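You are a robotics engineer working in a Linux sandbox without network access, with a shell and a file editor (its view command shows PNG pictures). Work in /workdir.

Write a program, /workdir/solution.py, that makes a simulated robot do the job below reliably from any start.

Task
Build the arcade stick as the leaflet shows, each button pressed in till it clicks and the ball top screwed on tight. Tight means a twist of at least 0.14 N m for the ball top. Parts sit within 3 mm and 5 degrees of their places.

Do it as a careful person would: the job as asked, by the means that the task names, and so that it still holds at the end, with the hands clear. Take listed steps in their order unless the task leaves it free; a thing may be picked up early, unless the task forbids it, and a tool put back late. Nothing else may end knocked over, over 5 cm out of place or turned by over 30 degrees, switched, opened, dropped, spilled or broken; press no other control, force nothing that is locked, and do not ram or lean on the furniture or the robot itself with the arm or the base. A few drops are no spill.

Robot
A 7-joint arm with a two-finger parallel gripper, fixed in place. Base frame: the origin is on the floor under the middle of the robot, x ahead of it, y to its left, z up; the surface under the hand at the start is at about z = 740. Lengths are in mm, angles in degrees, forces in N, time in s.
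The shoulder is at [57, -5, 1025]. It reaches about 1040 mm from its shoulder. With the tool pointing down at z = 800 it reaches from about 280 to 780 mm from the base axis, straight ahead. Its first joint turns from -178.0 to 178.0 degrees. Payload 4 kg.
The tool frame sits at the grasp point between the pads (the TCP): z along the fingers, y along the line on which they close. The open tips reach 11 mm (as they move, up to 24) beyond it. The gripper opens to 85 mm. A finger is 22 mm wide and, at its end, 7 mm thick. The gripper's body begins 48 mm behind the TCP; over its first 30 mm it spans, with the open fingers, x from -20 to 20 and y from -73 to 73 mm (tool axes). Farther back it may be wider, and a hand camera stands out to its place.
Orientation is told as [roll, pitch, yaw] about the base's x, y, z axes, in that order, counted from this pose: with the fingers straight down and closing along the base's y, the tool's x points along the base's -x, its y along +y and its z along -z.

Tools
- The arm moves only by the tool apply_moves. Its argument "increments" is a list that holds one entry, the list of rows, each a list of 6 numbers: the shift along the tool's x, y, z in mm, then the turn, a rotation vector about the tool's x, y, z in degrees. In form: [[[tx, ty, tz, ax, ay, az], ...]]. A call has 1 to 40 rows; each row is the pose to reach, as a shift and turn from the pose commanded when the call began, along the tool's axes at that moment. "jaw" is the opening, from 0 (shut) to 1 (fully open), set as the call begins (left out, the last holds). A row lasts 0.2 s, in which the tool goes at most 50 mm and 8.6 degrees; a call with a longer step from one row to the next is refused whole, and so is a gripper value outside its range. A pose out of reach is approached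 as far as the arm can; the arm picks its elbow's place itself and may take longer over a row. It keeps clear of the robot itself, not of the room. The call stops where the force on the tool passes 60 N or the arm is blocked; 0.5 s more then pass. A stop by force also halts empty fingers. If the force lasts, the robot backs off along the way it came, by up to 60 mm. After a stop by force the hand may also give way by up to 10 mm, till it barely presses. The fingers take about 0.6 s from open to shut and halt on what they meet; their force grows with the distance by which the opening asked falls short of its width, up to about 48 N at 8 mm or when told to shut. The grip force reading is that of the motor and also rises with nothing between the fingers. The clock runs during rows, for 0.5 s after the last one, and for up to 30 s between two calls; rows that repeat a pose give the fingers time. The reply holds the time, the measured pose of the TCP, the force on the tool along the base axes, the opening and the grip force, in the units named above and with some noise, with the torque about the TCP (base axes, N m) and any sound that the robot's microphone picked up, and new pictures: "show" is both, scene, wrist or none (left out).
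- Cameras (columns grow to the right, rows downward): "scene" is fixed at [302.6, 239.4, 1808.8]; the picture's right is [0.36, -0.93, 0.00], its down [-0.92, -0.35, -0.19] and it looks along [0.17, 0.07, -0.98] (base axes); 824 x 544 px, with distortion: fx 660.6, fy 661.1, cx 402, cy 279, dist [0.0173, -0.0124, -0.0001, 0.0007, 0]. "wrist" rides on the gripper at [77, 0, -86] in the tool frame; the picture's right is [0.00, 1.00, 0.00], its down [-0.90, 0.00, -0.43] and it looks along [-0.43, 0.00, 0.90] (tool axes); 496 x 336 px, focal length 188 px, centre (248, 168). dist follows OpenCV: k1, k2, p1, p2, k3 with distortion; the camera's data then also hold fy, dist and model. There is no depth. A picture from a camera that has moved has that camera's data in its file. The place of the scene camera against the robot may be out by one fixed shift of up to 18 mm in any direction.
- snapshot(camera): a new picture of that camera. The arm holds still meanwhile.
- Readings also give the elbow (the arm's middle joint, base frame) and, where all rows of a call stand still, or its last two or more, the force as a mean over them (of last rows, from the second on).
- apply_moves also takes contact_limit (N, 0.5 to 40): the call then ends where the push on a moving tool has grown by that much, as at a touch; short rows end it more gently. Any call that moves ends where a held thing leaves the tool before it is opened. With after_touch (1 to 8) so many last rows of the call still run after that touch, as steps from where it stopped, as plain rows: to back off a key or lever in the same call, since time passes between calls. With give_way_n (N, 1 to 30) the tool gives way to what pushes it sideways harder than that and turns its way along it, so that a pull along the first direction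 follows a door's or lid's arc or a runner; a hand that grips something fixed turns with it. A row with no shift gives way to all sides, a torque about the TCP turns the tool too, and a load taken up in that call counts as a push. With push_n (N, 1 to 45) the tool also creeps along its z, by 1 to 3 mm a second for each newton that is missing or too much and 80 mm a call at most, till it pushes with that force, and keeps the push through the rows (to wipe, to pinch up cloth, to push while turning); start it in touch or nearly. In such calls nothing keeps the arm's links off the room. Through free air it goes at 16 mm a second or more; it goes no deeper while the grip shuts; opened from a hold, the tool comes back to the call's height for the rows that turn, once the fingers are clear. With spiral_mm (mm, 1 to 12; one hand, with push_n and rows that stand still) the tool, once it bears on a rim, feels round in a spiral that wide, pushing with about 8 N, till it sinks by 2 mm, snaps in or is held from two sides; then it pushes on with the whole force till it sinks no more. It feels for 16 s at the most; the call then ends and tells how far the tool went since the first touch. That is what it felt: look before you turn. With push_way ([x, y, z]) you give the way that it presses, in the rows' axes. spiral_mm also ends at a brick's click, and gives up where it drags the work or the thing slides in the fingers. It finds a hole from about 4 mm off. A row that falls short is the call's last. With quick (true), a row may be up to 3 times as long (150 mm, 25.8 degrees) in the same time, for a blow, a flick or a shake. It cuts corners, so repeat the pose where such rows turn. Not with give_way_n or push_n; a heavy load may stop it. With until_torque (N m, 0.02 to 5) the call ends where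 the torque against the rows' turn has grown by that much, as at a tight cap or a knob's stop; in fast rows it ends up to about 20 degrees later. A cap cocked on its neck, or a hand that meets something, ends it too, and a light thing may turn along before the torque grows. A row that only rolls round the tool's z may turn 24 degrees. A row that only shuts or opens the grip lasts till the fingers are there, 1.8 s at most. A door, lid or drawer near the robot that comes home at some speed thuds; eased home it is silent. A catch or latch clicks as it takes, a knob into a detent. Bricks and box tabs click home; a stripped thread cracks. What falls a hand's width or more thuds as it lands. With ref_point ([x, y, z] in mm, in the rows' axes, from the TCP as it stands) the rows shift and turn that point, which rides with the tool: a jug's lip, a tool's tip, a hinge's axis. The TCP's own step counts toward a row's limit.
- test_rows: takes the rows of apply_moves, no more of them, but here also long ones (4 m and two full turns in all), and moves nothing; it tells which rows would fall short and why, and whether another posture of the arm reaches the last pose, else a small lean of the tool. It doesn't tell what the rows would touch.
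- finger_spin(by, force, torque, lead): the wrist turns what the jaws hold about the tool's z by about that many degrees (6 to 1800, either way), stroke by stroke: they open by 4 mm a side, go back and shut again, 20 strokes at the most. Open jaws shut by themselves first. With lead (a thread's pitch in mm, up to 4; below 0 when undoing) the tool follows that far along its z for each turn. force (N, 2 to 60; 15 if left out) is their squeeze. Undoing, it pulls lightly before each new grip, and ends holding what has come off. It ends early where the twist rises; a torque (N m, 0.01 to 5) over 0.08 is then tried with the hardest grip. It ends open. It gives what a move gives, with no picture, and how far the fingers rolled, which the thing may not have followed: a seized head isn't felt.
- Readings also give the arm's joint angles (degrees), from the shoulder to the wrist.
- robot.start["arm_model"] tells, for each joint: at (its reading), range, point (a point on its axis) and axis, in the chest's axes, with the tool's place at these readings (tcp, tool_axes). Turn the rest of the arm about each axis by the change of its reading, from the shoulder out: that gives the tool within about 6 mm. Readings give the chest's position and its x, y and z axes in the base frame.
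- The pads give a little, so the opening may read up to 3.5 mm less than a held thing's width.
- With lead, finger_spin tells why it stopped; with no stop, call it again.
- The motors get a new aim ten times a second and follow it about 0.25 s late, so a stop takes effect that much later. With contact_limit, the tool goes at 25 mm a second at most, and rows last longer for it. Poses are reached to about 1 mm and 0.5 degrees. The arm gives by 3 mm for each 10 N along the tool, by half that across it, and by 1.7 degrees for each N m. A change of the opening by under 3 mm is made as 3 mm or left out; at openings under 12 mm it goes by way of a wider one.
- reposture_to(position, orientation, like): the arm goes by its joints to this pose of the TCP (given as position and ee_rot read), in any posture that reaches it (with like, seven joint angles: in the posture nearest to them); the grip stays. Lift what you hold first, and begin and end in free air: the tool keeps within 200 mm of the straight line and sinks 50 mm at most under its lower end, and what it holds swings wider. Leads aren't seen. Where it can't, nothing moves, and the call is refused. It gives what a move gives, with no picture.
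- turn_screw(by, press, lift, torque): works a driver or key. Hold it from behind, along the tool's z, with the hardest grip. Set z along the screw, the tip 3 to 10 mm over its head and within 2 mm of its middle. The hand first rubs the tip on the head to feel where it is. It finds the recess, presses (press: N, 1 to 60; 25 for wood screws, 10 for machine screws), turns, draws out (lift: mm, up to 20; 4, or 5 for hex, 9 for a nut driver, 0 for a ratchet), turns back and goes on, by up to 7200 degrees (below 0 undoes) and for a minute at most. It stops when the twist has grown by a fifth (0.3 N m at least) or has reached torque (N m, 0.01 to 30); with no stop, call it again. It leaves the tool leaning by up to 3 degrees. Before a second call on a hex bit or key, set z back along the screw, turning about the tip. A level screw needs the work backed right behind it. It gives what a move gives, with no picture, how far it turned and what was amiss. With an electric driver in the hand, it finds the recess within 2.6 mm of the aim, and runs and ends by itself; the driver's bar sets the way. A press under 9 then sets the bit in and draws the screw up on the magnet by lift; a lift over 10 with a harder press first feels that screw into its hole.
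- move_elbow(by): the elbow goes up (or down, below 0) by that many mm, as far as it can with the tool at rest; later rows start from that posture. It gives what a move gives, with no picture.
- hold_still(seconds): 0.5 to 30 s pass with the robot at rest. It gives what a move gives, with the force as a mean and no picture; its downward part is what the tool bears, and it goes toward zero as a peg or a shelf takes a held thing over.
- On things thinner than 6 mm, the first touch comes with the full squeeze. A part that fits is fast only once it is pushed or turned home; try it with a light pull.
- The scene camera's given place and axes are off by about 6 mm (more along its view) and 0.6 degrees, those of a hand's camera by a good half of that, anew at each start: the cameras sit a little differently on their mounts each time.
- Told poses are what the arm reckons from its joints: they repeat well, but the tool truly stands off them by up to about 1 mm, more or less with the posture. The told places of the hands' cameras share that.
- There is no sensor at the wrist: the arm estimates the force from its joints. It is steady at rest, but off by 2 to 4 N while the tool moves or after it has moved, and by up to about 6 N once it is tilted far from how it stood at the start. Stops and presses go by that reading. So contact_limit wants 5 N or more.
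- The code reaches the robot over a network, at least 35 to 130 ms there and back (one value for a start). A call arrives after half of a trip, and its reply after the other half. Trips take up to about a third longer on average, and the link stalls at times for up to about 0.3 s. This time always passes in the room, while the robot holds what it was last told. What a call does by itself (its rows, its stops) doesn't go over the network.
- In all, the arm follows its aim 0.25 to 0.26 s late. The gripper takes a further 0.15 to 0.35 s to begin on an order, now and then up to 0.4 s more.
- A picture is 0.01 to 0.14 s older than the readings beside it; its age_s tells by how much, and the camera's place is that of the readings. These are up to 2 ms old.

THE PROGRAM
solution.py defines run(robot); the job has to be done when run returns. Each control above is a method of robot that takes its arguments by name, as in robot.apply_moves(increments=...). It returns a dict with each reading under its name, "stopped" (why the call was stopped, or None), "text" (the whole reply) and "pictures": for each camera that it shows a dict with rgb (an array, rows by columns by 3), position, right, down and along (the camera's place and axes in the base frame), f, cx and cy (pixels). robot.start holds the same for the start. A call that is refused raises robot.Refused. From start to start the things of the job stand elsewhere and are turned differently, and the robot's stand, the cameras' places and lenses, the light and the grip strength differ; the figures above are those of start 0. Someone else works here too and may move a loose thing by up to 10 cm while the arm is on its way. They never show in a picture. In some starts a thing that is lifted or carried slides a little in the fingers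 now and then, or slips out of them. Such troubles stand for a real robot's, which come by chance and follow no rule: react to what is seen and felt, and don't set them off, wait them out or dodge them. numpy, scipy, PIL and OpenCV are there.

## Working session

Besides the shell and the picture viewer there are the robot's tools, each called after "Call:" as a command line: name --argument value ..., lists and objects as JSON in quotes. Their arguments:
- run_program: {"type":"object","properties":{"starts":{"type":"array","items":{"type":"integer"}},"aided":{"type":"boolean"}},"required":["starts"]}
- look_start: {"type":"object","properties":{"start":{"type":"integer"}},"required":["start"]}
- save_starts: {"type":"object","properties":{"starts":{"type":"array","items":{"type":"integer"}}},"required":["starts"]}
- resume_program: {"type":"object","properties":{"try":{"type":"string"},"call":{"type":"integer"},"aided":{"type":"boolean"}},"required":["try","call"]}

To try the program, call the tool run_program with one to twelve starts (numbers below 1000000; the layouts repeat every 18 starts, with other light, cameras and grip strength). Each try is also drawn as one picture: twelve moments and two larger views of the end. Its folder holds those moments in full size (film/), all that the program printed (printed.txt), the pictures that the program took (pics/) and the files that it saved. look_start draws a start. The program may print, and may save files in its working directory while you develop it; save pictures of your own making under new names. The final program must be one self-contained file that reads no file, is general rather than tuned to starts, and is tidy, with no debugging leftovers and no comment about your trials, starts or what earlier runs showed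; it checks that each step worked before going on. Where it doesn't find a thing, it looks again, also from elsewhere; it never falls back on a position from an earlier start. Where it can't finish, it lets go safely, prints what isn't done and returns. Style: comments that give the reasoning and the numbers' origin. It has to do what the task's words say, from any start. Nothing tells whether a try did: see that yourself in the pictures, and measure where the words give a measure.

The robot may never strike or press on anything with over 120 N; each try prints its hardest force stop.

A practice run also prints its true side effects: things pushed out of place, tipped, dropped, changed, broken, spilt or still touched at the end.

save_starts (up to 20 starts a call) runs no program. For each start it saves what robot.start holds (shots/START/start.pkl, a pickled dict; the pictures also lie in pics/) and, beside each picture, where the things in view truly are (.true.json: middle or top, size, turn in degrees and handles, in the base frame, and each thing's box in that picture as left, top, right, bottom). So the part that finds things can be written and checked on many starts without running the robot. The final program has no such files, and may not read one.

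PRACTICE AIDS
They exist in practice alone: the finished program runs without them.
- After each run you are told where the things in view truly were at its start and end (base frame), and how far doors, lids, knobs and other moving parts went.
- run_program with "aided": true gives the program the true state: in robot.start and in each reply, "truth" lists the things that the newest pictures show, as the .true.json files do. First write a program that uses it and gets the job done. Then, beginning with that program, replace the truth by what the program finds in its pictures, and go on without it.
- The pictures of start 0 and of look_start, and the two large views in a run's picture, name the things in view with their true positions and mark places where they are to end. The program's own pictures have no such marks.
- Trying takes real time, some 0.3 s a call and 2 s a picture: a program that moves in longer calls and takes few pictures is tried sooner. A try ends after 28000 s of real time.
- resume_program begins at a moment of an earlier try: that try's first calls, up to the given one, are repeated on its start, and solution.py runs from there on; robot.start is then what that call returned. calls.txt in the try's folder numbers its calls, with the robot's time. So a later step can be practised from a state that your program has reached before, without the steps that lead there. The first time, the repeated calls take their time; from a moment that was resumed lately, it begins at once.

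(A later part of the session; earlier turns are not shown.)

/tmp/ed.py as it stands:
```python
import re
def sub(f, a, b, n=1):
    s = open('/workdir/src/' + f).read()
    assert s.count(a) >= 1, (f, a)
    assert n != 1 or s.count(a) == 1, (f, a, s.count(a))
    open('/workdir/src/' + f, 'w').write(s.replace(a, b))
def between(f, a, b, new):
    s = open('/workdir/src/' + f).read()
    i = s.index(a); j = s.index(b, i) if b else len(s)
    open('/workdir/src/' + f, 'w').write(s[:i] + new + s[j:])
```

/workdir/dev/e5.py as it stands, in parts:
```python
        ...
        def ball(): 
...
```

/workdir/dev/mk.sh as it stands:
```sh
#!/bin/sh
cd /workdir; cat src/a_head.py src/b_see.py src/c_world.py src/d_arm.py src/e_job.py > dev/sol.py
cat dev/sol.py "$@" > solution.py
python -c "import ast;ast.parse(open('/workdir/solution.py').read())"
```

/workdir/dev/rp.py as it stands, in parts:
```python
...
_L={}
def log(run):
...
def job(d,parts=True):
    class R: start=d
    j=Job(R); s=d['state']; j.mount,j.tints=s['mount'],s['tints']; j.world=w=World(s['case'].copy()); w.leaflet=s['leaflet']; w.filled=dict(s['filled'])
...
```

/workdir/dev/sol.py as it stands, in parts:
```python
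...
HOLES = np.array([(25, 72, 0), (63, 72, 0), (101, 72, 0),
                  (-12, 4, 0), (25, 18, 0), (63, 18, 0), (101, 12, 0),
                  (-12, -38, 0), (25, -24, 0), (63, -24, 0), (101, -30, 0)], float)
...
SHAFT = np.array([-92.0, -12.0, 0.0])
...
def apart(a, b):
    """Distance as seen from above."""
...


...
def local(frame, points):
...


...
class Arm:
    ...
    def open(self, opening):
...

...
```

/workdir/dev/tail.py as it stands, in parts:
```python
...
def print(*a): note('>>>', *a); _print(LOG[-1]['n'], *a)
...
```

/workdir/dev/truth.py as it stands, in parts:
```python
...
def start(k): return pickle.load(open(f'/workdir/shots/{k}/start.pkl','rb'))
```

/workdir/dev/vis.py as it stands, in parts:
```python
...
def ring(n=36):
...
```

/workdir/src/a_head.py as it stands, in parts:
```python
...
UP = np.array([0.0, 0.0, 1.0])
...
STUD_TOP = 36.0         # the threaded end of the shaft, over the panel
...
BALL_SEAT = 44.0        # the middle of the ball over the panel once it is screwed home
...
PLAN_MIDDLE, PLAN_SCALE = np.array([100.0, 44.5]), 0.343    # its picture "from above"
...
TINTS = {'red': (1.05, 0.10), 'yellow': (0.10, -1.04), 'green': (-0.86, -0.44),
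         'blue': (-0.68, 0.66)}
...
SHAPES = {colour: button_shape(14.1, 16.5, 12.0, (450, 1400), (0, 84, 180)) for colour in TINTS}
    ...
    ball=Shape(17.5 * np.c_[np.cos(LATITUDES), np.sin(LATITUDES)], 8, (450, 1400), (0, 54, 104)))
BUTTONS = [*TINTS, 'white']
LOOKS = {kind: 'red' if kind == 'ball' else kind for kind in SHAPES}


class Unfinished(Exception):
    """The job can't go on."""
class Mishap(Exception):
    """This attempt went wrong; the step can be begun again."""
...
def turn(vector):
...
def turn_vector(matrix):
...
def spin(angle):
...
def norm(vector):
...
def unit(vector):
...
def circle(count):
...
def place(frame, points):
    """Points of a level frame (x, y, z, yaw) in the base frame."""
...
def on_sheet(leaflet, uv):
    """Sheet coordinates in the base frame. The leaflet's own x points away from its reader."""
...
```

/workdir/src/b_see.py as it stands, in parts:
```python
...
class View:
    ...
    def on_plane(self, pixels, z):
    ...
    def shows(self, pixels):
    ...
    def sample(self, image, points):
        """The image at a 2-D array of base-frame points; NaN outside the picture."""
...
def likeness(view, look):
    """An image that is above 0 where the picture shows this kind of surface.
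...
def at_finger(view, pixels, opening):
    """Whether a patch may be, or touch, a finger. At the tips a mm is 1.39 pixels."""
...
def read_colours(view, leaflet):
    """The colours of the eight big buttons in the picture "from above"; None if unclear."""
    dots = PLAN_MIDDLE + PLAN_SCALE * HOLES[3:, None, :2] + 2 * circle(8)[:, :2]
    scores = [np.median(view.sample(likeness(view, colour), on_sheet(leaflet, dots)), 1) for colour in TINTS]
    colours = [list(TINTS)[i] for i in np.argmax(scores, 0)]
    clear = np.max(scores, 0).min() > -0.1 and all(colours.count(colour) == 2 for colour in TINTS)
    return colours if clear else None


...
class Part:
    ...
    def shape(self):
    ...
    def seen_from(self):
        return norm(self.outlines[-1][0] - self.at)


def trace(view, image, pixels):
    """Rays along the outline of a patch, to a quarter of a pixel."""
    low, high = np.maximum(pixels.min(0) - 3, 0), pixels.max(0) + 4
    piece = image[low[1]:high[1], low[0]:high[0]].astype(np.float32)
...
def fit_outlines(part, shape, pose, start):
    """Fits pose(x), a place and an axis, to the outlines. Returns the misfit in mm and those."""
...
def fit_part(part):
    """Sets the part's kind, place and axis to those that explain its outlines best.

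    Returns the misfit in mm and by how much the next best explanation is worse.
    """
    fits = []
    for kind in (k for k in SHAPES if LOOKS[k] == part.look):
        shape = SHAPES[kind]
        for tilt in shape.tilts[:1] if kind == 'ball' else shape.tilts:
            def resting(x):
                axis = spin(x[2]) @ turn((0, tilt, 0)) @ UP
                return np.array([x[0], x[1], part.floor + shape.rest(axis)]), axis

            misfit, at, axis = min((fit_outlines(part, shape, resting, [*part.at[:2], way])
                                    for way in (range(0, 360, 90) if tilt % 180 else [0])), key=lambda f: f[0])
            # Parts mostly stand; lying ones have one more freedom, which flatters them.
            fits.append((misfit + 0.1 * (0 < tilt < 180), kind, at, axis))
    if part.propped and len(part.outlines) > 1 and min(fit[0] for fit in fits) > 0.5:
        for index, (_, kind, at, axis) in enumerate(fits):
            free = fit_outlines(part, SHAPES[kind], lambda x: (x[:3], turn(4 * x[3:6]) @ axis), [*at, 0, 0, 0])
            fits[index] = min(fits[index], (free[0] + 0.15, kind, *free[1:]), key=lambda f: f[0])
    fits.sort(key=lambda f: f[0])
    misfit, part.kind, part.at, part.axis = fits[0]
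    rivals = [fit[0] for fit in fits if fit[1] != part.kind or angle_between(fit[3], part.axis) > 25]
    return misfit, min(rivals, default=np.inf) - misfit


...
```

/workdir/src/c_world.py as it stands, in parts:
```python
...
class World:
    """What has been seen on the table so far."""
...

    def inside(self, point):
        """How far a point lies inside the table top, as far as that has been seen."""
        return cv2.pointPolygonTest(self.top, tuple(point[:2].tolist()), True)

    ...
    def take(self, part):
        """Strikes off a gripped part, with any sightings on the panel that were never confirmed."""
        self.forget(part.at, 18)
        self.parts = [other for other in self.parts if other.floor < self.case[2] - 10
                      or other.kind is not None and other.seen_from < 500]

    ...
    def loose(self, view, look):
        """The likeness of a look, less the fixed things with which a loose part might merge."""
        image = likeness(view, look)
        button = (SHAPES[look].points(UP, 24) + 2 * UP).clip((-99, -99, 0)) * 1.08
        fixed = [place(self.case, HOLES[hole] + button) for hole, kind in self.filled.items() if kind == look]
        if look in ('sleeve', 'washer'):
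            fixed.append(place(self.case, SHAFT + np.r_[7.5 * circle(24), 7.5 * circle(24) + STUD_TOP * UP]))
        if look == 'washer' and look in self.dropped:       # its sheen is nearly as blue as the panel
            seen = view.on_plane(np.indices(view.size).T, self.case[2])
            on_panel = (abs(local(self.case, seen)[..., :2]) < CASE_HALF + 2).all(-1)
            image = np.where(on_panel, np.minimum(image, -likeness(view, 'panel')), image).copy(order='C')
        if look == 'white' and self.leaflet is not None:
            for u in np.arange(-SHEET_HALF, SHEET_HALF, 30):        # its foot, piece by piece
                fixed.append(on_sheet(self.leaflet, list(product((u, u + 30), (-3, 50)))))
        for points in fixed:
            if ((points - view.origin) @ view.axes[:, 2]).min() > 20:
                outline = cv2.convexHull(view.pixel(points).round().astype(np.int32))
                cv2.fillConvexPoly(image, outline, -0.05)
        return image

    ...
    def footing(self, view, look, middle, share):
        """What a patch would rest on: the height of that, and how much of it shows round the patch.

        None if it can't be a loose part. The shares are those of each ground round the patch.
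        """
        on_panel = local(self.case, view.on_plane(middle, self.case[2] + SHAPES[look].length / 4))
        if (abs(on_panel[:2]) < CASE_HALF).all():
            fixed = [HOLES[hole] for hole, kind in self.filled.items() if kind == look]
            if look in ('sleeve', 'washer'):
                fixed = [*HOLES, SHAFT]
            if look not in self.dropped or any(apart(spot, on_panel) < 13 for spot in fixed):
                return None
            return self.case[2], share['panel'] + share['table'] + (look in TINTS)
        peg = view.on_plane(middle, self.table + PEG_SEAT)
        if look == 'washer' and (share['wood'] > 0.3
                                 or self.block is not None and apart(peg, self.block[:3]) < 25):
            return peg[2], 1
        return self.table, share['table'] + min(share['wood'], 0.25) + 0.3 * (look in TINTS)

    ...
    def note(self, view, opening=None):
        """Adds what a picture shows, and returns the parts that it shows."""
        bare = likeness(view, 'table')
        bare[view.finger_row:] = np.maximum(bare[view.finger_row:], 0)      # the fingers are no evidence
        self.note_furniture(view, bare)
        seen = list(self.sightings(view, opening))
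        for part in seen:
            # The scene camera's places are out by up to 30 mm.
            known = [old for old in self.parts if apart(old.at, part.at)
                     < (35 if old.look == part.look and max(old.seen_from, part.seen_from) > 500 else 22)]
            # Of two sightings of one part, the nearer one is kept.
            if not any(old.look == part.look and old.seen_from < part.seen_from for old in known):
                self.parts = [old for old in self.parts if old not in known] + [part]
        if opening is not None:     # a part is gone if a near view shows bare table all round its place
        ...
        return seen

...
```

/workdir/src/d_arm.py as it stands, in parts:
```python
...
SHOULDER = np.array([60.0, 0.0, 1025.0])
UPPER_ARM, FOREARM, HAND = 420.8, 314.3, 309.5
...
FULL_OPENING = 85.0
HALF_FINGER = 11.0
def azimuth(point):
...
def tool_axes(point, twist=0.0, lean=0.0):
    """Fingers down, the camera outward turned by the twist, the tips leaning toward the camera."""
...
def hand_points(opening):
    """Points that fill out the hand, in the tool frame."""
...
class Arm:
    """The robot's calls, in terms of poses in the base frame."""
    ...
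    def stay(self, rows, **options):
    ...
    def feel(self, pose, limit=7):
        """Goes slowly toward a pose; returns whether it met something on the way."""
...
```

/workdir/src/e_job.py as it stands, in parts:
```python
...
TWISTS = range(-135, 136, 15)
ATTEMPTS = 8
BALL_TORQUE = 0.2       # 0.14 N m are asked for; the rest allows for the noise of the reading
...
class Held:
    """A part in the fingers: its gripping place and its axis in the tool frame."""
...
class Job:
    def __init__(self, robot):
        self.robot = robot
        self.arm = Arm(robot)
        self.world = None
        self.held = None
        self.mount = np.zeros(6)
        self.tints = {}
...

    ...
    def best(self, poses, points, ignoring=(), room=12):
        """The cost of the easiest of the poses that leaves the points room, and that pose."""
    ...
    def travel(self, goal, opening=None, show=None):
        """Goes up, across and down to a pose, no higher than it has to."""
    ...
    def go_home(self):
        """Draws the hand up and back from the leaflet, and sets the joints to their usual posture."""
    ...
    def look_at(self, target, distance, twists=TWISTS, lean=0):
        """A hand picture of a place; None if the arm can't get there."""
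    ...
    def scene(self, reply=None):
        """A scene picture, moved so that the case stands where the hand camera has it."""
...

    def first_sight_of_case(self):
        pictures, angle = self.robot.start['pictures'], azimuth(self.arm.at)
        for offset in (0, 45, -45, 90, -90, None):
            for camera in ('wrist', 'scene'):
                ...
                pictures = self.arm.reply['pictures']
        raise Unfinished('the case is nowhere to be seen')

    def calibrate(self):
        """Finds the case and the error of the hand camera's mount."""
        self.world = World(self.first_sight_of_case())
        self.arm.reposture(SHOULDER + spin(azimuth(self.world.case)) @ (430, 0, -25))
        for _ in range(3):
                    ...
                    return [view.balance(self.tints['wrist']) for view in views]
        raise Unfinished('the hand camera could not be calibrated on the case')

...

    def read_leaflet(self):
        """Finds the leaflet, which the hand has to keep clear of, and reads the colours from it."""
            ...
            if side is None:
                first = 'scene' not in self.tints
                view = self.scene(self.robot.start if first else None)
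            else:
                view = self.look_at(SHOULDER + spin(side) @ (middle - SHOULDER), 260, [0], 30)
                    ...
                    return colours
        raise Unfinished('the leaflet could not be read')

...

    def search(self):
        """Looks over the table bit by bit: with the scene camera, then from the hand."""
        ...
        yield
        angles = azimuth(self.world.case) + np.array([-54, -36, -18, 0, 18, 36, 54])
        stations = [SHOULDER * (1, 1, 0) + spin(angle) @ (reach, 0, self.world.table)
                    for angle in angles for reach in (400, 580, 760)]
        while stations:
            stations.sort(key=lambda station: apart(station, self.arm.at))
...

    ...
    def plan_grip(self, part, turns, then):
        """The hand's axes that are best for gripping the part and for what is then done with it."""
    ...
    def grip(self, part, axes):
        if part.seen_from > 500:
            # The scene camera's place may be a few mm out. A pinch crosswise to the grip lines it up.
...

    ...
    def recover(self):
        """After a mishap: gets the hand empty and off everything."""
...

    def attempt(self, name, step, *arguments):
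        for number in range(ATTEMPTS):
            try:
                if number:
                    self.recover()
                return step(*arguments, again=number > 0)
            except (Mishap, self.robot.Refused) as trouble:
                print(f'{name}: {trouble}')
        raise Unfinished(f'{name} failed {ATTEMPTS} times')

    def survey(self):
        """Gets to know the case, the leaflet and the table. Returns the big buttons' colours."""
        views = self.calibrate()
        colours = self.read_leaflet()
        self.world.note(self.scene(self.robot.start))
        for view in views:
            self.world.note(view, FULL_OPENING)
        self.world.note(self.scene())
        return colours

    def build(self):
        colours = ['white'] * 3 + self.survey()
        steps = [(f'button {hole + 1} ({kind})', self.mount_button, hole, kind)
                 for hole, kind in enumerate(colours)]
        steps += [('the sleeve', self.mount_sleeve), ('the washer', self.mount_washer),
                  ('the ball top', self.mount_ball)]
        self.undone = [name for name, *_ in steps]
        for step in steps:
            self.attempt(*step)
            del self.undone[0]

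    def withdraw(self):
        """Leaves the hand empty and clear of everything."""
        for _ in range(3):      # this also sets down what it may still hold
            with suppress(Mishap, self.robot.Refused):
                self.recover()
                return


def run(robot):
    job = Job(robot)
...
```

```bash
cd /workdir; cat > dev/chk.py <<'E'
from rp import *
import glob, rp, collections
COL=['white']*3+['red','yellow','green','blue','green','blue','red','yellow']
for run in sorted(glob.glob(f'/workdir/runs/{sys.argv[1]}_*')):
    L=log(run); last={}
    T=None
    seen={}
    for n,d in L.items():
        for t in d.get('truth') or []:
            if 'case' in t['name']: C=t
        if d.get('truth'):
            fr=np.r_[C['centre'][:2],792,C['yaw']]
            for t in d['truth']:
                q=local(fr,t['centre'])
                if 'button' in t['name'] and q[2]>-8 and q[2]<0:
                    h=apart(HOLES,q).argmin(); seen[h]=(t['name'].split()[0],apart(HOLES[h],q),q[2],t['tilt'])
                if t['name'] in N: seen[t['name']]=(apart(SHAFT,q),q[2],t['tilt'])
    ok=all(seen.get(h,[0])[0]==COL[h] for h in range(11))
    tags=collections.Counter('spiral '+d['tag'].split('/')[-3] for d in L.values() if 'spiral_mm' in d['kw'])
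    tags+=collections.Counter('aside' for d in L.values() if d['tag'].endswith('put_down/feel/go'))
    tags+=collections.Counter('search' for d in L.values() if 'search' in d['tag'])
    tags+=collections.Counter('above' for d in L.values() if 'from_above' in d['tag'])
    tags+=collections.Counter('push45' for d in L.values() if d['kw'].get('push_n')==45)
    tags+=collections.Counter('extra' for d in L.values() if d['kw'].get('contact_limit')==10)
    print(run[-11:],ok,'btn z',sorted({round(v[2]) for k,v in seen.items() if not isinstance(k,str)}),'tilt',max([v[3] for k,v in seen.items() if not isinstance(k,str)],default=None),[(k[:5],round(v[0]),round(v[1]),v[2]) for k,v in seen.items() if isinstance(k,str)],dict(tags))
    rp._L.clear()
E
./py dev/chk.py 028; grep -n TRACK_CASE runs/028_start32/log.txt | cut -c1-120 | awk '{print $1,$(NF-4),$(NF-3),$(NF-2),$(NF-1),$NF}' | tr '\n' ';'
```

```text
028_start21 True btn z [-5] tilt 0 [('shaft', 1, 13, 0), ('dust ', 0, 1, 0), ('ball ', 0, 44, 0)] {'spiral put_in': 2, 'push45': 1}
028_start23 True btn z [-5] tilt 0 [('shaft', 1, 13, 0), ('dust ', 1, 1, 0), ('ball ', 1, 44, 0)] {'aside': 1, 'push45': 1}
028_start24 True btn z [-5] tilt 0 [('shaft', 0, 13, 0), ('dust ', 1, 1, 0), ('ball ', 0, 44, 0)] {'spiral put_in': 1, 'above': 3, 'push45': 3}
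028_start28 True btn z [-5] tilt 0 [('shaft', 0, 13, 0), ('dust ', 1, 1, 0), ('ball ', 0, 44, 0)] {'spiral put_in': 1, 'aside': 2}
028_start32 True btn z [-5] tilt 0 [('shaft', 0, 13, 0), ('dust ', 0, 1, 0), ('ball ', 0, 44, 0)] {'spiral put_in': 2, 'aside': 3, 'push45': 1}
028_start39 True btn z [-5] tilt 0 [('shaft', 0, 13, 0), ('dust ', 0, 1, 0), ('ball ', 0, 44, 0)] {'push45': 1}
028_start48 True btn z [-5] tilt 0 [('shaft', 1, 13, 0), ('dust ', 1, 1, 0), ('ball ', 1, 44, 0)] {'aside': 3, 'push45': 2}
028_start63 True btn z [-5] tilt 0 [('shaft', 0, 13, 0), ('dust ', 1, 1, 0), ('ball ', 1, 44, 0)] {'spiral put_in': 1, 'search': 1, 'push45': 2}
028_start64 True btn z [-5] tilt 0 [('shaft', 0, 13, 0), ('dust ', 0, 1, 0), ('ball ', 1, 44, 0)] {'aside': 2, 'push45': 5}
/028_start8 True btn z [-5] tilt 0 [('shaft', 0, 13, 0), ('dust ', 0, 1, 0), ('ball ', 0, 44, 0)] {'spiral put_in': 2, 'aside': 1, 'push45': 2}
25:TRACK_CASE ] [([396.0, 424.0, 784.0], -45.0)];49:TRACK_CASE ] [([396.0, 425.0, 784.0], -45.0)];73:TRACK_CASE -0.7] [([395.0, 422.0, 784.0], -46.0)];96:TRACK_CASE -0.2] [([395.0, 422.0, 784.0], -46.0)];118:TRACK_CASE ] [([395.0, 422.0, 784.0], -46.0)];140:TRACK_CASE ] [([395.0, 422.0, 784.0], -46.0)];161:TRACK_CASE ] [([395.0, 422.0, 784.0], -46.0)];185:TRACK_CASE -0.1] [([395.0, 422.0, 784.0], -46.0)];207:TRACK_CASE 0.1] [([395.0, 422.0, 784.0], -46.0)];231:TRACK_CASE ] [([395.0, 422.0, 784.0], -46.0)];252:TRACK_CASE ] [([395.0, 422.0, 784.0], -46.0)];274:TRACK_CASE -0.1] [([395.0, 422.0, 784.0], -46.0)];281:TRACK_CASE ] [([395.0, 422.0, 784.0], -46.0)];293:TRACK_CASE ] [([395.0, 422.0, 784.0], -46.0)];300:TRACK_CASE ] [([395.0, 422.0, 784.0], -46.0)];374:TRACK_CASE ] [([395.0, 422.0, 784.0], -46.0)];384:TRACK_CASE ] [([395.0, 422.0, 784.0], -46.0)];
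```

```bash
cd /workdir; sed -n 49,74p runs/028_start32/log.txt | sed -E 's/ q \[[^]]*\]//' | cut -c1-170; grep -h -B2 -A2 'push/stay' runs/028_start{8,32,21}/log.txt | grep -E -A1 -B1 'put_in/push' | sed -E 's/ q \[[^]]*\]//' | cut -c1-190 | head -40
```

```text
TRACK_CASE [395.7 424.8 790.7 -44.9] [ 0.2 -0.2  0.   0. ] [([396.0, 425.0, 784.0], -45.0)]
LINE_UP Held(kind='white', at=array([-0. ,  0. , 19.7]), axis=array([ 0., -0., -1.])) [62.  -0.1  0. ] HELD [497.6 407.8 824.6] TRUE white button d=[ 0.4 -0.8 -4.6] tilt 
  35 88.8 mount_button/put_in/travel [491.0, 431.7, 837.7] F [0.9, 2.1, 0.7] w 27.2  
  36 90.7 mount_button/put_in/feel/go [491.5, 431.3, 827.3] F [-2.0, 0.5, 3.2] w 27.2 stopped in row 6: the force on the tool changed by as much as was aske 
  37 108.8 mount_button/put_in/push/stay [491.0, 429.9, 816.5] F [5.5, 11.9, 4.2] w 26.8  {'the tool went since the first touch': [-0.3, -1.9, 0.6]}
  38 109.8 mount_button/put_in/feel/go [490.6, 426.9, 816.0] F [2.3, 8.9, 0.4] w 26.8  
  39 112.1 mount_button/let_go/open/stay [490.7, 426.9, 815.9] F [-1.6, 0.7, -0.6] w 33.5  
  40 113.1 mount_button/let_go/rise/go [489.0, 421.8, 842.8] F [1.1, 0.4, 0.1] w 33.5  
  41 114.4 mount_button/press/travel [491.4, 432.0, 847.5] F [-0.1, 1.1, 1.1] w 33.5  
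  42 116.0 mount_button/press/stay [491.3, 432.0, 847.4] F [-0.1, 1.2, 1.1] w 0.0  
  43 118.9 mount_button/press/feel/go [491.2, 431.6, 824.6] F [-0.7, 1.1, 3.1] w 0.0 stopped in row 11: the force on the tool changed by as much as was ask 
  44 120.3 mount_button/press/push/stay [491.3, 431.8, 824.2] F [-6.3, -5.1, 24.5] w 0.0  
  45 121.8 mount_button/press/push/stay [491.1, 431.1, 823.4] F [-9.3, -7.9, 33.9] w 0.0  {'heard': 'snap'}
  46 123.0 mount_button/press/rise/go [491.5, 431.8, 857.7] F [-1.7, 0.0, 0.0] w 0.0  
  47 126.6 locate/examine/look_at/travel [152.4, 552.2, 827.2] F [-1.2, -0.8, 0.0] w 85.2  
FIT_PART white [152.2 551.1 757.8] [0. 0. 1.] views 1 misfit 0.32 lead 0.26 TRUE white button d=[-0.2 -0.1 -5.8] tilt 0 yaw 179.0
  48 132.4 fetch/grip/close_on/travel [152.1, 551.3, 821.0] F [0.8, 0.5, 1.5] w 70.5  
LOOK_AGAIN white [152.1 551.1 757.8] TRUE white button d=[-0.1 -0.1 -5.8] tilt 0 yaw 179.0
  49 134.0 fetch/grip/close_on/go [151.7, 551.2, 811.3] F [0.9, 0.3, 0.7] w 41.2  
  50 137.1 grip/close_on/feel/go [151.9, 550.9, 775.8] F [-0.5, -0.7, 0.8] w 41.2  
  51 139.1 fetch/grip/close_on/stay [151.9, 551.0, 776.2] F [-0.6, -0.6, 1.4] w 26.8  
  52 139.9 fetch/grip/rise/go [151.9, 551.2, 796.2] F [-1.1, 1.7, 0.4] w 26.8  
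GRIP white r 559 [-0.  0.  0.]
  53 144.8 mount_button/put_in/line_up/travel [493.0, 406.9, 841.2] F [-0.7, -0.9, 0.8] w 26.8  
TRACK_CASE [394.5 422.2 790.7 -45.6] [-1.2 -2.6  0.  -0.7] [([395.0, 422.0, 784.0], -46.0)]
LINE_UP Held(kind='white', at=array([ 0.1,  0. , 18.4]), axis=array([ 0., -0., -1.])) [-50.1  -0.1   0.2] HELD [493.2 406.9 822.8] TRUE white button d=[-0.2  0.1 -5.8] ti
  73 172.8 mount_button/put_in/feel/go [483.2, -68.0, 827.0] F [0.6, 0.7, 0.2] w 33.3 stopped in row 6: the force on the tool changed by as much as was aske 
  74 175.6 mount_button/put_in/push/stay [482.4, -68.1, 814.9] F [0.6, -0.1, 1.0] w 33.3 stopped in row 4: it sank and bears again, or is held from two sides;  {'the tool went since the firs
  75 176.6 mount_button/put_in/feel/go [482.2, -68.2, 819.9] F [0.8, 0.5, -1.4] w 33.3  
--
  158 348.0 mount_button/put_in/feel/go [455.6, -105.7, 827.0] F [-0.9, -0.6, -0.5] w 32.7 stopped in row 6: the force on the tool changed by as much as was aske 
  159 351.1 mount_button/put_in/push/stay [455.6, -105.3, 815.0] F [-0.1, -1.1, 1.2] w 32.7 stopped in row 4: it sank and bears again, or is held from two sides;  {'the tool went since the f
  160 352.1 mount_button/put_in/feel/go [455.5, -105.5, 820.3] F [0.6, -0.9, -1.5] w 32.7  
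--
  17 51.2 mount_button/put_in/feel/go [464.0, 458.6, 826.9] F [-0.5, 1.6, 1.2] w 26.8 stopped in row 6: the force on the tool changed by as much as was aske 
  18 53.9 mount_button/put_in/push/stay [464.5, 457.6, 815.7] F [-1.5, -0.9, 1.3] w 26.8 stopped in row 4: it sank and bears again, or is held from two sides;  {'the tool went since the firs
  19 54.9 mount_button/put_in/feel/go [463.9, 457.3, 820.4] F [-0.6, -0.2, -0.2] w 26.8  
--
  36 90.7 mount_button/put_in/feel/go [491.5, 431.3, 827.3] F [-2.0, 0.5, 3.2] w 27.2 stopped in row 6: the force on the tool changed by as much as was aske 
  37 108.8 mount_button/put_in/push/stay [491.0, 429.9, 816.5] F [5.5, 11.9, 4.2] w 26.8  {'the tool went since the first touch': [-0.3, -1.9, 0.6]}
  38 109.8 mount_button/put_in/feel/go [490.6, 426.9, 816.0] F [2.3, 8.9, 0.4] w 26.8  
--
  121 268.5 mount_button/put_in/feel/go [427.4, 443.3, 827.5] F [2.3, -0.9, 1.7] w 32.4 stopped in row 6: the force on the tool changed by as much as was aske 
  122 276.3 mount_button/put_in/push/stay [426.0, 446.1, 815.3] F [0.7, -1.9, 2.1] w 32.8 stopped in row 4: it sank and bears again, or is held from two sides;  {'the tool went since the fir
  123 277.3 mount_button/put_in/feel/go [425.8, 446.0, 819.8] F [0.2, -1.3, 1.5] w 32.8  
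--
  211 472.1 thread_on/put_in/feel/go [565.7, 309.1, 858.7] F [-0.7, 0.4, 0.9] w 12.8 stopped in row 9: the force on the tool changed by as much as was aske 
  212 476.5 thread_on/put_in/push/stay [565.0, 308.3, 832.6] F [1.7, -0.3, 0.4] w 12.8 stopped in row 4: it sank and bears again, or is held from two sides;  {'the tool went since the first 
  213 477.3 thread_on/put_in/feel/go [565.0, 308.1, 833.7] F [0.9, -0.5, -0.5] w 12.8  
```

```bash
cd /workdir; cat runs/0{14,15,19,20,25,28}_*/log.txt | grep -o "'heard': '[^']*'" | sort | uniq -c; cat runs/0{14,15,19,20,25,28}_*/log.txt | grep '>>>' | grep -v INJ | sed -E 's/>>> [^:]*: //' | cut -c1-70 | sort | uniq -c | sort -rn | head -30; awk 'length>105 {print FILENAME": "FNR": "length}' src/*.py | wc -l; python -m pyflakes dev/sol.py 2>&1 | head
```

```text
    512 'heard': 'snap'
      9 'heard': 'thud'
     27 no white part is to be seen
     15 the arm fell short of a pose
     15 no sleeve part is to be seen
     12 the white part is no longer where it was
     11 the part slipped out of the fingers
     11 the fingers missed the white part
     10 there is no button in the hole
     10 the button is out of reach
      9 the fingers missed the sleeve part
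      9 no washer part is to be seen
      8 the white part lies where it can not be gripped
      8 the button did not click
      6 the fingers missed the washer part
      6 no yellow part is to be seen
      5 the sleeve part could not be made ready
      5 the sleeve is not on the shaft
      4 the fingers met something on the way down to the yellow part
      4 the fingers met something on the way down to the red part
      4 the blue part is no longer where it was
      3 the washer does not lie flat round the shaft
      3 the red part is no longer where it was
      3 the red part could not be made ready
      2 the white part has moved
      2 the shaft can not be looked at
      2 the place on the case could not be measured
      2 the arm was stopped: stopped in row 12: the arm was blocked (hand on s
      2 button 3 (white), button 4 (red), button 5 (yellow), button 6 (green),
      2 button 3 (white) failed 8 times.
      2 >>> The arcade stick is built.  1 8.7 survey/calibrate/reposture [354.
      2 >>> The arcade stick is built.  1 8.2 survey/calibrate/reposture [483.
34
python3.13: No module named pyflakes
```

```bash
cd /workdir; grep -c 'did not click' runs/0*/log.txt | grep -v ':0'; cat > dev/t.py <<'E'
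from rp import *
import glob, rp, collections
rows=[]
for run in sorted(glob.glob('/workdir/runs/02[058]_*')):
    L=log(run); seq=[]
    for n,d in L.items():
        if d['tag'].endswith('press/feel/go'): seq=[d['position'][2]]; F=[]
        if d['tag'].endswith('press/push/stay') or d['tag'].endswith('press/go'):
            if 'spiral_mm' in d['kw']: continue
            if 'heard' in d: rows.append((d['kw'].get('push_n',55),d['position'][2]-seq[0],d['position'][2]-seq[-1]))
            seq.append(d['position'][2])
    rp._L.clear()
R=np.array(rows); print(collections.Counter(R[:,0].tolist()))
for f in (25,35,45,55):
    r=R[R[:,0]==f]
    if len(r): print(f,np.percentile(r[:,1],[0,10,50,90,100]),np.percentile(r[:,2],[0,10,50,90,100]))
E
./py dev/t.py; python - <<'E'
import ast,re
src=open('/workdir/dev/sol.py').read()
t=ast.parse(src)
names=set()
for n in ast.walk(t):
    if isinstance(n,(ast.FunctionDef,ast.ClassDef)): names.add(n.name)
    if isinstance(n,ast.Name) and isinstance(n.ctx,ast.Store): names.add(n.id)
    if isinstance(n,ast.Attribute) and isinstance(n.ctx,ast.Store): names.add(n.attr)
    if isinstance(n,ast.alias): names.add(n.asname or n.name)
    if isinstance(n,ast.arg): names.add(n.arg)
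print([x for x in names if len(re.findall(r'\b'+x+r'\b',src))<2])
print([(i+1,len(l)) for i,l in enumerate(src.split('\n')) if len(l)>108])
E
```

```text
runs/020_start108/log.txt:8
Counter({35.0: 132, 25.0: 88, 45.0: 45})
25 [-1.8 -1.5 -1.3 -1.2 -0.9] [-1.8 -1.5 -1.3 -1.2 -0.9]
35 [-1.8 -1.5 -1.4 -1.2 -1.1] [-1.4 -1.1 -1.  -0.8 -0.7]
45 [-1.8 -1.6 -1.4 -1.2 -1.1] [-1.2 -1.1 -0.9 -0.7 -0.6]
['run']
[(477, 109), (573, 111), (578, 111), (723, 113), (730, 110), (732, 109), (905, 121), (906, 111), (984, 110), (1117, 113), (1246, 117), (1377, 116), (1418, 115), (1453, 110), (1464, 109), (1542, 120), (1667, 116), (1679, 112)]
```

```bash
cd /workdir; awk 'length>105 {print FILENAME":"FNR": "$0}' src/*.py | sed 's/^src.//'
```

```text
b_see.py:150:     for p, q, (i, j) in product(spots, spots, ((3, 6), (7, 10), (0, 2), (4, 6), (8, 10), (0, 8), (2, 10))):
b_see.py:194:     return pixels + (steps[peak] + between / 4)[:, None] * across, across, (top > 8) & (abs(between) < 0.6)
b_see.py:307:     scores = [np.median(view.sample(likeness(view, colour), on_sheet(leaflet, dots)), 1) for colour in TINTS]
b_see.py:403:                                     for way in (range(0, 360, 90) if tilt % 180 else [0])), key=lambda f: f[0])
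b_see.py:408:             free = fit_outlines(part, SHAPES[kind], lambda x: (x[:3], turn(4 * x[3:6]) @ axis), [*at, 0, 0, 0])
b_see.py:461:     panel = view.sample(view.rgb[..., 2], place(case, [SHAFT + radius * circle(48) for radius in (24, 44)]))
c_world.py:81:             gaps.append(np.where((beside > 0) & (above > 0), np.hypot(beside, above), np.maximum(beside, above)))
c_world.py:88:         fixed = [place(self.case, HOLES[hole] + button) for hole, kind in self.filled.items() if kind == look]
c_world.py:90:             fixed.append(place(self.case, SHAFT + np.r_[7.5 * circle(24), 7.5 * circle(24) + STUD_TOP * UP]))
c_world.py:94:             image = np.where(on_panel, np.minimum(image, -likeness(view, 'panel')), image).copy(order='C')
c_world.py:139:                 if len(pixels) > 8000 or not view.shows(pixels).all() or at_finger(view, pixels, opening):
c_world.py:169:         self.votes += steep * ((seen > 0) - 0.4 * ((seen < 0) & (view.sample(view.burnt, cells) < -0.05)))
c_world.py:179:             middle, sides, yaw = cv2.minAreaRect(np.float32(view.on_plane(pixels, self.table + 12)[:, :2]))
c_world.py:192:                      < (35 if old.look == part.look and max(old.seen_from, part.seen_from) > 500 else 22)]
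c_world.py:202:         """A few places for setting a part down, well inside the table and the arm's reach, best first."""
d_arm.py:49:     slope = np.arccos(wrist[2] / reach) + np.arccos((reach ** 2 + FOREARM ** 2 - UPPER_ARM ** 2) / (2 * reach * FOREARM))
d_arm.py:50:     forearm, below = (np.sin(a) * unit(wrist * (1, 1, 0)) + np.cos(a) * UP for a in (slope, slope + np.pi / 2))
d_arm.py:128:             rows = [np.r_[(at - self.aim) @ self.axes, turn_vector(self.axes.T @ axes)] for at, axes in batch]
e_job.py:96:         for extra, farther in sorted(product(range(0, 56, 8), range(0, 161, 20)), key=lambda e: e[0] + e[1] / 3):
e_job.py:98:             cost, pose = self.best([(target - (distance + farther) * axes[:, 2], axes) for axes in turns],
e_job.py:221:         """Measures a white button with the scene camera, with the arm out of the way of it and the case."""
e_job.py:225:             self.look_at(SHOULDER + spin(middle + side * angle) @ (420, 0, self.world.table - SHOULDER[2]), 200, [0])
e_job.py:265:         if part is None or misfit > (0.8 if part.kind not in BUTTONS and len(part.outlines) == 1 else 1.3):
e_job.py:273:         margin = 15 if kind in ('sleeve', 'washer') else -15    # gaps along the table's edge are black too
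e_job.py:352:             if (view.sample(ground, part.at + 0.3 * part.shape.width * circle(16)[None]) > 0).mean() < 0.6:
e_job.py:356:         misfit, at, _ = fit_outlines(seen, part.shape, lambda x: (np.r_[x[:2], part.at[2]], part.axis), part.at[:2])
e_job.py:397:         self.held = Held(part.kind, (part.at - self.arm.at) @ self.arm.axes * (1, 0, 1), part.axis @ self.arm.axes)
e_job.py:432:                           for side in sides for lean in range(-55, 56, 5)] for sides in ((0, 180), (90, 270)))
e_job.py:443:                 return min((turn((0, side * rest, 0)) @ held.axis for side in (-1, 1)), key=lambda up: up[2])
e_job.py:468:             axes = self.plan_grip(part, [tool_axes(part.at, t, lean) for t, lean in product(TWISTS, leans)],
e_job.py:521:         return max(-np.dot((side - self.held.at[0], 0, beyond), self.held.axis) for side in (-HALF_FINGER, HALF_FINGER))
e_job.py:646:                 return fit_outlines(ball, ball.shape, lambda x: (foot + x[0] * UP, UP), [BALL_SEAT])[1][2] - foot[2]
e_job.py:658:             at, axes = self.best(ball.poses(place(self.world.case, SHAFT + height * UP)), hand_points(width))[1]
e_job.py:664:             reply = self.arm.take(self.robot.finger_spin(by=1800, force=20, torque=BALL_TORQUE, lead=1.0))
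```

```bash
cd /workdir; cp -r src /tmp/src_before; cat > /tmp/e.py <<'E'
import sys; sys.path.insert(0,'/tmp')
from ed import *
B,C,D,J='b_see.py','c_world.py','d_arm.py','e_job.py'
sub(B,"    for p, q, (i, j) in product(spots, spots, ((3, 6), (7, 10), (0, 2), (4, 6), (8, 10), (0, 8), (2, 10))):\n",
"    far_apart = (3, 6), (7, 10), (0, 2), (4, 6), (8, 10), (0, 8), (2, 10)\n    for p, q, (i, j) in product(spots, spots, far_apart):\n")
sub(B,"    return pixels + (steps[peak] + between / 4)[:, None] * across, across, (top > 8) & (abs(between) < 0.6)\n",
"    edges = pixels + (steps[peak] + between / 4)[:, None] * across\n    return edges, across, (top > 8) & (abs(between) < 0.6)\n")
sub(B,"""    dots = PLAN_MIDDLE + PLAN_SCALE * HOLES[3:, None, :2] + 2 * circle(8)[:, :2]
    scores = [np.median(view.sample(likeness(view, colour), on_sheet(leaflet, dots)), 1) for colour in TINTS]
""","""    dots = on_sheet(leaflet, PLAN_MIDDLE + PLAN_SCALE * HOLES[3:, None, :2] + 2 * circle(8)[:, :2])
    scores = [np.median(view.sample(likeness(view, colour), dots), 1) for colour in TINTS]
""")
sub(B,"""            misfit, at, axis = min((fit_outlines(part, shape, resting, [*part.at[:2], way])
                                    for way in (range(0, 360, 90) if tilt % 180 else [0])), key=lambda f: f[0])
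""","""            ways = range(0, 360, 90) if tilt % 180 else [0]
            misfit, at, axis = min((fit_outlines(part, shape, resting, [*part.at[:2], way])
                                    for way in ways), key=lambda f: f[0])
""")
sub(B,"""            free = fit_outlines(part, SHAPES[kind], lambda x: (x[:3], turn(4 * x[3:6]) @ axis), [*at, 0, 0, 0])
""","""            free = fit_outlines(part, SHAPES[kind], lambda x: (x[:3], turn(4 * x[3:6]) @ axis),
                                [*at, 0, 0, 0])
""")
sub(B,"""    panel = view.sample(view.rgb[..., 2], place(case, [SHAFT + radius * circle(48) for radius in (24, 44)]))
""","""    rings = [SHAFT + radius * circle(48) for radius in (24, 44)]
    panel = view.sample(view.rgb[..., 2], place(case, rings))
""")
sub(C,"""            gaps.append(np.where((beside > 0) & (above > 0), np.hypot(beside, above), np.maximum(beside, above)))
""","""            past_rim = (beside > 0) & (above > 0)
            gaps.append(np.where(past_rim, np.hypot(beside, above), np.maximum(beside, above)))
""")
sub(C,"""        fixed = [place(self.case, HOLES[hole] + button) for hole, kind in self.filled.items() if kind == look]
""","""        fixed = [place(self.case, hole + button) for hole in self.holes_with(look)]
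""")
sub(C,"""            fixed = [HOLES[hole] for hole, kind in self.filled.items() if kind == look]
            if look in ('sleeve', 'washer'):
                fixed = [*HOLES, SHAFT]
""","""            fixed = [*HOLES, SHAFT] if look in BLACK else self.holes_with(look)
""")
sub(C,"""    def inside(self, point):""","""    def holes_with(self, kind):
        return [HOLES[hole] for hole in self.filled if self.filled[hole] == kind]

    def inside(self, point):""")
sub(C,"""        if look in ('sleeve', 'washer'):
            fixed.append(place(self.case, SHAFT + np.r_[7.5 * circle(24), 7.5 * circle(24) + STUD_TOP * UP]))
""","""        if look in BLACK:
            foot = SHAFT + 7.5 * circle(24)
            fixed.append(place(self.case, np.r_[foot, foot + STUD_TOP * UP]))
""")
sub('a_head.py',"BUTTONS = [*TINTS, 'white']\n","BUTTONS = [*TINTS, 'white']\nBLACK = ['sleeve', 'washer']\n")
sub(C,"""            image = np.where(on_panel, np.minimum(image, -likeness(view, 'panel')), image).copy(order='C')
""","""            image[on_panel] = np.minimum(image, -likeness(view, 'panel'))[on_panel]
""")
sub(C,"""                if len(pixels) > 8000 or not view.shows(pixels).all() or at_finger(view, pixels, opening):
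""","""                whole = view.shows(pixels).all() and not at_finger(view, pixels, opening)
                if len(pixels) > 8000 or not whole:
""")
sub(C,"""        self.votes += steep * ((seen > 0) - 0.4 * ((seen < 0) & (view.sample(view.burnt, cells) < -0.05)))
""","""        other = (seen < 0) & (view.sample(view.burnt, cells) < -0.05)
        self.votes += steep * ((seen > 0) - 0.4 * other)      # the arm often hides it, so that counts less
""")
sub(C,"""            middle, sides, yaw = cv2.minAreaRect(np.float32(view.on_plane(pixels, self.table + 12)[:, :2]))
            if abs(max(sides) - 183) < 15 and abs(min(sides) - 63) < 15:
""","""            top = view.on_plane(pixels, self.table + 12)        # the block is 180 x 60 x 12
            middle, sides, yaw = cv2.minAreaRect(np.float32(top[:, :2]))
            if abs(max(sides) - 183) < 15 and abs(min(sides) - 63) < 15:
""")
sub(C,"""            known = [old for old in self.parts if apart(old.at, part.at)
                     < (35 if old.look == part.look and max(old.seen_from, part.seen_from) > 500 else 22)]
""","""            known = [old for old in self.parts if apart(old.at, part.at)
                     < (35 if old.look == part.look and (old.from_afar or part.from_afar) else 22)]
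""")
sub(C,"or other.kind is not None and other.seen_from < 500]","or other.kind is not None and not other.from_afar]")
sub(J,"if part.seen_from > 500:","if part.from_afar:")
sub(B,"""        return norm(self.outlines[-1][0] - self.at)
""","""        return norm(self.outlines[-1][0] - self.at)

    @property
    def from_afar(self):
        return self.seen_from > 500
""")
sub(C,"A few places for setting a part down, well inside the table and the arm's reach, best first.","Places for setting a part down, well inside the table and the arm's reach, best first.")
sub(D,"""    slope = np.arccos(wrist[2] / reach) + np.arccos((reach ** 2 + FOREARM ** 2 - UPPER_ARM ** 2) / (2 * reach * FOREARM))
    forearm, below = (np.sin(a) * unit(wrist * (1, 1, 0)) + np.cos(a) * UP for a in (slope, slope + np.pi / 2))
""","""    corner = np.arccos((reach ** 2 + FOREARM ** 2 - UPPER_ARM ** 2) / (2 * reach * FOREARM))
    slope, outward = np.arccos(wrist[2] / reach) + corner, unit(wrist * (1, 1, 0))
    forearm, below = (np.sin(a) * outward + np.cos(a) * UP for a in (slope, slope + np.pi / 2))
""")
sub(D,"""            rows = [np.r_[(at - self.aim) @ self.axes, turn_vector(self.axes.T @ axes)] for at, axes in batch]
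""","""            rows = [np.r_[(at - self.aim) @ self.axes, turn_vector(self.axes.T @ axes)]
                    for at, axes in batch]
""")
sub(J,"""        for extra, farther in sorted(product(range(0, 56, 8), range(0, 161, 20)), key=lambda e: e[0] + e[1] / 3):
            turns = [turn(extra * outward) @ tool_axes(target, twist, lean) for twist in twists]
            cost, pose = self.best([(target - (distance + farther) * axes[:, 2], axes) for axes in turns],
                                   points, room=22)
""","""        concessions = product(range(0, 56, 8), range(0, 161, 20))
        for extra, farther in sorted(concessions, key=lambda pair: pair[0] + pair[1] / 3):
            turns = [turn(extra * outward) @ tool_axes(target, twist, lean) for twist in twists]
            poses = [(target - (distance + farther) * axes[:, 2], axes) for axes in turns]
            cost, pose = self.best(poses, points, room=22)
""")
sub(J,"Measures a white button with the scene camera, with the arm out of the way of it and the case.","Measures a white button with the scene camera, the arm clear of both it and the case.")
sub(J,"""            self.look_at(SHOULDER + spin(middle + side * angle) @ (420, 0, self.world.table - SHOULDER[2]), 200, [0])
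""","""            self.look_at(self.station(middle + side * angle, 420), 200, [0])
""")
sub(J,"""        stations = [SHOULDER * (1, 1, 0) + spin(angle) @ (reach, 0, self.world.table)
                    for angle in angles for reach in (400, 580, 760)]
""","""        stations = [self.station(angle, reach) for angle in angles for reach in (400, 580, 760)]
""")
sub(J,"""    def search(self):""","""    def station(self, angle, reach):
        return SHOULDER * (1, 1, 0) + spin(angle) @ (reach, 0, self.world.table)

    def search(self):""")
sub(J,"""        if part is None or misfit > (0.8 if part.kind not in BUTTONS and len(part.outlines) == 1 else 1.3):
""","""        if part is None or misfit > (0.8 if part.kind in BLACK and len(part.outlines) == 1 else 1.3):
""")
sub(J,"""        margin = 15 if kind in ('sleeve', 'washer') else -15    # gaps along the table's edge are black too
""","""        margin = 15 if kind in BLACK else -15       # gaps along the table's edge are black too
""")
sub(J,"""            if (view.sample(ground, part.at + 0.3 * part.shape.width * circle(16)[None]) > 0).mean() < 0.6:
""","""            ring = part.at + 0.3 * part.shape.width * circle(16)
            if (view.sample(ground, ring[None]) > 0).mean() < 0.6:
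""")
sub(J,"""        misfit, at, _ = fit_outlines(seen, part.shape, lambda x: (np.r_[x[:2], part.at[2]], part.axis), part.at[:2])
""","""        misfit, at, _ = fit_outlines(seen, part.shape, lambda x: (np.r_[x[:2], part.at[2]], part.axis),
                                     part.at[:2])
""")
sub(J,"""        self.held = Held(part.kind, (part.at - self.arm.at) @ self.arm.axes * (1, 0, 1), part.axis @ self.arm.axes)
""","""        offset = (part.at - self.arm.at) @ self.arm.axes * (1, 0, 1)
        self.held = Held(part.kind, offset, part.axis @ self.arm.axes)
""")
sub(J,"""                          for side in sides for lean in range(-55, 56, 5)] for sides in ((0, 180), (90, 270)))
""","""                          for side in sides for lean in range(-55, 56, 5)]
                         for sides in ((0, 180), (90, 270)))
""")
sub(J,"""                return min((turn((0, side * rest, 0)) @ held.axis for side in (-1, 1)), key=lambda up: up[2])
""","""                ups = [turn((0, side * rest, 0)) @ held.axis for side in (-1, 1)]
                return min(ups, key=lambda up: up[2])
""")
sub(J,"""            axes = self.plan_grip(part, [tool_axes(part.at, t, lean) for t, lean in product(TWISTS, leans)],
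                                  lambda held, _: held.poses(target))
""","""            turns = [tool_axes(part.at, twist, lean) for twist, lean in product(TWISTS, leans)]
            axes = self.plan_grip(part, turns, lambda held, _: held.poses(target))
""")
sub(J,"""        return max(-np.dot((side - self.held.at[0], 0, beyond), self.held.axis) for side in (-HALF_FINGER, HALF_FINGER))
""","""        corners = np.array([(side - self.held.at[0], 0, beyond) for side in (-HALF_FINGER, HALF_FINGER)])
        return -(corners @ self.held.axis).min()
""")
sub(J,"""                return fit_outlines(ball, ball.shape, lambda x: (foot + x[0] * UP, UP), [BALL_SEAT])[1][2] - foot[2]
""","""                _, at, _ = fit_outlines(ball, ball.shape, lambda x: (foot + x[0] * UP, UP), [BALL_SEAT])
                return at[2] - foot[2]
""")
sub(J,"""            at, axes = self.best(ball.poses(place(self.world.case, SHAFT + height * UP)), hand_points(width))[1]
            self.travel((at + 35 * UP, axes), width + 14)
            self.arm.feel((at, axes))
""","""            poses = ball.poses(place(self.world.case, SHAFT + height * UP))
            _, pose = self.best(poses, hand_points(width))
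            if pose is None:
                raise Mishap('the ball is out of reach')
            self.travel((pose[0] + 35 * UP, pose[1]), width + 14)
            self.arm.feel(pose)
""")
sub(J,"""            reply = self.arm.take(self.robot.finger_spin(by=1800, force=20, torque=BALL_TORQUE, lead=1.0))
""","""            reply = self.robot.finger_spin(by=1800, force=20, torque=BALL_TORQUE, lead=1.0)
            self.arm.take(reply)
""")
# the survey is tried again like any step
sub(J,"raise Unfinished('the case is nowhere to be seen')","raise Mishap('the case is nowhere to be seen')")
sub(J,"raise Unfinished('the hand camera could not be calibrated on the case')","raise Mishap('the hand camera could not be calibrated on the case')")
sub(J,"raise Unfinished('the leaflet could not be read')","raise Mishap('the leaflet could not be read')")
sub(J,"""    def first_sight_of_case(self):
        pictures, angle = self.robot.start['pictures'], azimuth(self.arm.at)
""","""    def first_sight_of_case(self, pictures):
        angle = azimuth(self.arm.at)
""")
sub(J,"""    def calibrate(self):
        \"\"\"Finds the case and the error of the hand camera's mount.\"\"\"
        self.world = World(self.first_sight_of_case())
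""","""    def calibrate(self, first):
        \"\"\"Finds the case and the error of the hand camera's mount, from the first pictures on.\"\"\"
        self.mount, self.tints = np.zeros(6), {}
        self.world = World(self.first_sight_of_case(first['pictures']))
""")
sub(J,"""    def read_leaflet(self):""","""    def read_leaflet(self, first):""")
sub(J,"""                first = 'scene' not in self.tints
                view = self.scene(self.robot.start if first else None)
""","""                view = self.scene(None if 'scene' in self.tints else first)
""")
between(J,"    def attempt(self",None,'''    def attempt(self, name, step, *arguments):
        for number in range(ATTEMPTS):
            try:
                if number:
                    self.recover()
                return step(*arguments, again=number > 0)
            except self.troubles as trouble:
                print(f'{name}: {trouble}')
        raise Unfinished(f'{name} failed {ATTEMPTS} times')

    def survey(self, again):
        """Gets to know the case, the leaflet and the table. Returns the big buttons' colours."""
        if again:
            self.go_home()
            self.arm.stay(4, opening=FULL_OPENING, show='both')
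        first = self.arm.reply
        views = self.calibrate(first)
        colours = self.read_leaflet(first)
        self.world.note(self.scene(first))
        for view in views:
            self.world.note(view, FULL_OPENING)
        self.world.note(self.scene())
        return colours

    def build(self):
        colours = ['white'] * 3 + self.attempt('the survey', self.survey)
        steps = [(f'button {hole + 1} ({kind})', self.mount_button, hole, kind)
                 for hole, kind in enumerate(colours)]
        steps += [('the sleeve', self.mount_sleeve), ('the washer', self.mount_washer),
                  ('the ball top', self.mount_ball)]
        self.undone = [name for name, *_ in steps]
        for step in steps:
            self.attempt(*step)
            del self.undone[0]

    def withdraw(self):
        """Sets down what the hand may still hold, and leaves it well above the case."""
        for _ in range(3):
            with suppress(*self.troubles):
                self.recover()
                if self.world is not None:
                    self.look_at(self.world.case[:3], 200, [0])
                return


def run(robot):
    job = Job(robot)
    try:
        job.build()
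    except Unfinished as trouble:
        print(f'Stopped: {trouble}.')
    job.withdraw()
    print(f'Not done: {", ".join(job.undone)}.' if job.undone else 'The arcade stick is built.')
''')
sub(J,"""        self.robot = robot
        self.arm = Arm(robot)
""","""        self.robot = robot
        self.troubles = Mishap, robot.Refused, ValueError       # the last from a fit to a spoilt picture
        self.arm = Arm(robot)
""")
E
python /tmp/e.py; sh dev/mk.sh dev/tail.py; awk 'length>105 {print FILENAME":"FNR": "$0}' src/*.py; sed -i 's/class R: start=d/class R: start=d; Refused=KeyError/' dev/rp.py; cat > dev/t.py <<'E'
from rp import *
L=log('025_133')
for n in (307,319,321,322):
    d=L[n]
    v=view(d); s=d['state']; w=World(s['case']); w.filled=s['filled']; w.leaflet=s['leaflet']; w.dropped=s['dropped']
    print(n,[(p.look,p.at) for p in w.note(v,85)])
E
./py dev/t.py
```

```text
src/c_world.py:174:         self.votes += steep * ((seen > 0) - 0.4 * other)      # the arm often hides it, so that counts less
307 [('washer', array([305.4, 385.2, 791.9]))]
319 []
321 [('washer', array([299.9, 388.3, 791.9]))]
322 []
```

```bash
cd /workdir; cat > /tmp/e.py <<'E'
import sys; sys.path.insert(0,'/tmp')
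from ed import *
sub('c_world.py',"""        self.votes += steep * ((seen > 0) - 0.4 * other)      # the arm often hides it, so that counts less
""","""        self.votes += steep * ((seen > 0) - 0.4 * other)        # the arm may merely hide the top
""")
E
python /tmp/e.py; sh dev/mk.sh dev/tail.py
```

```text
(no output)
```

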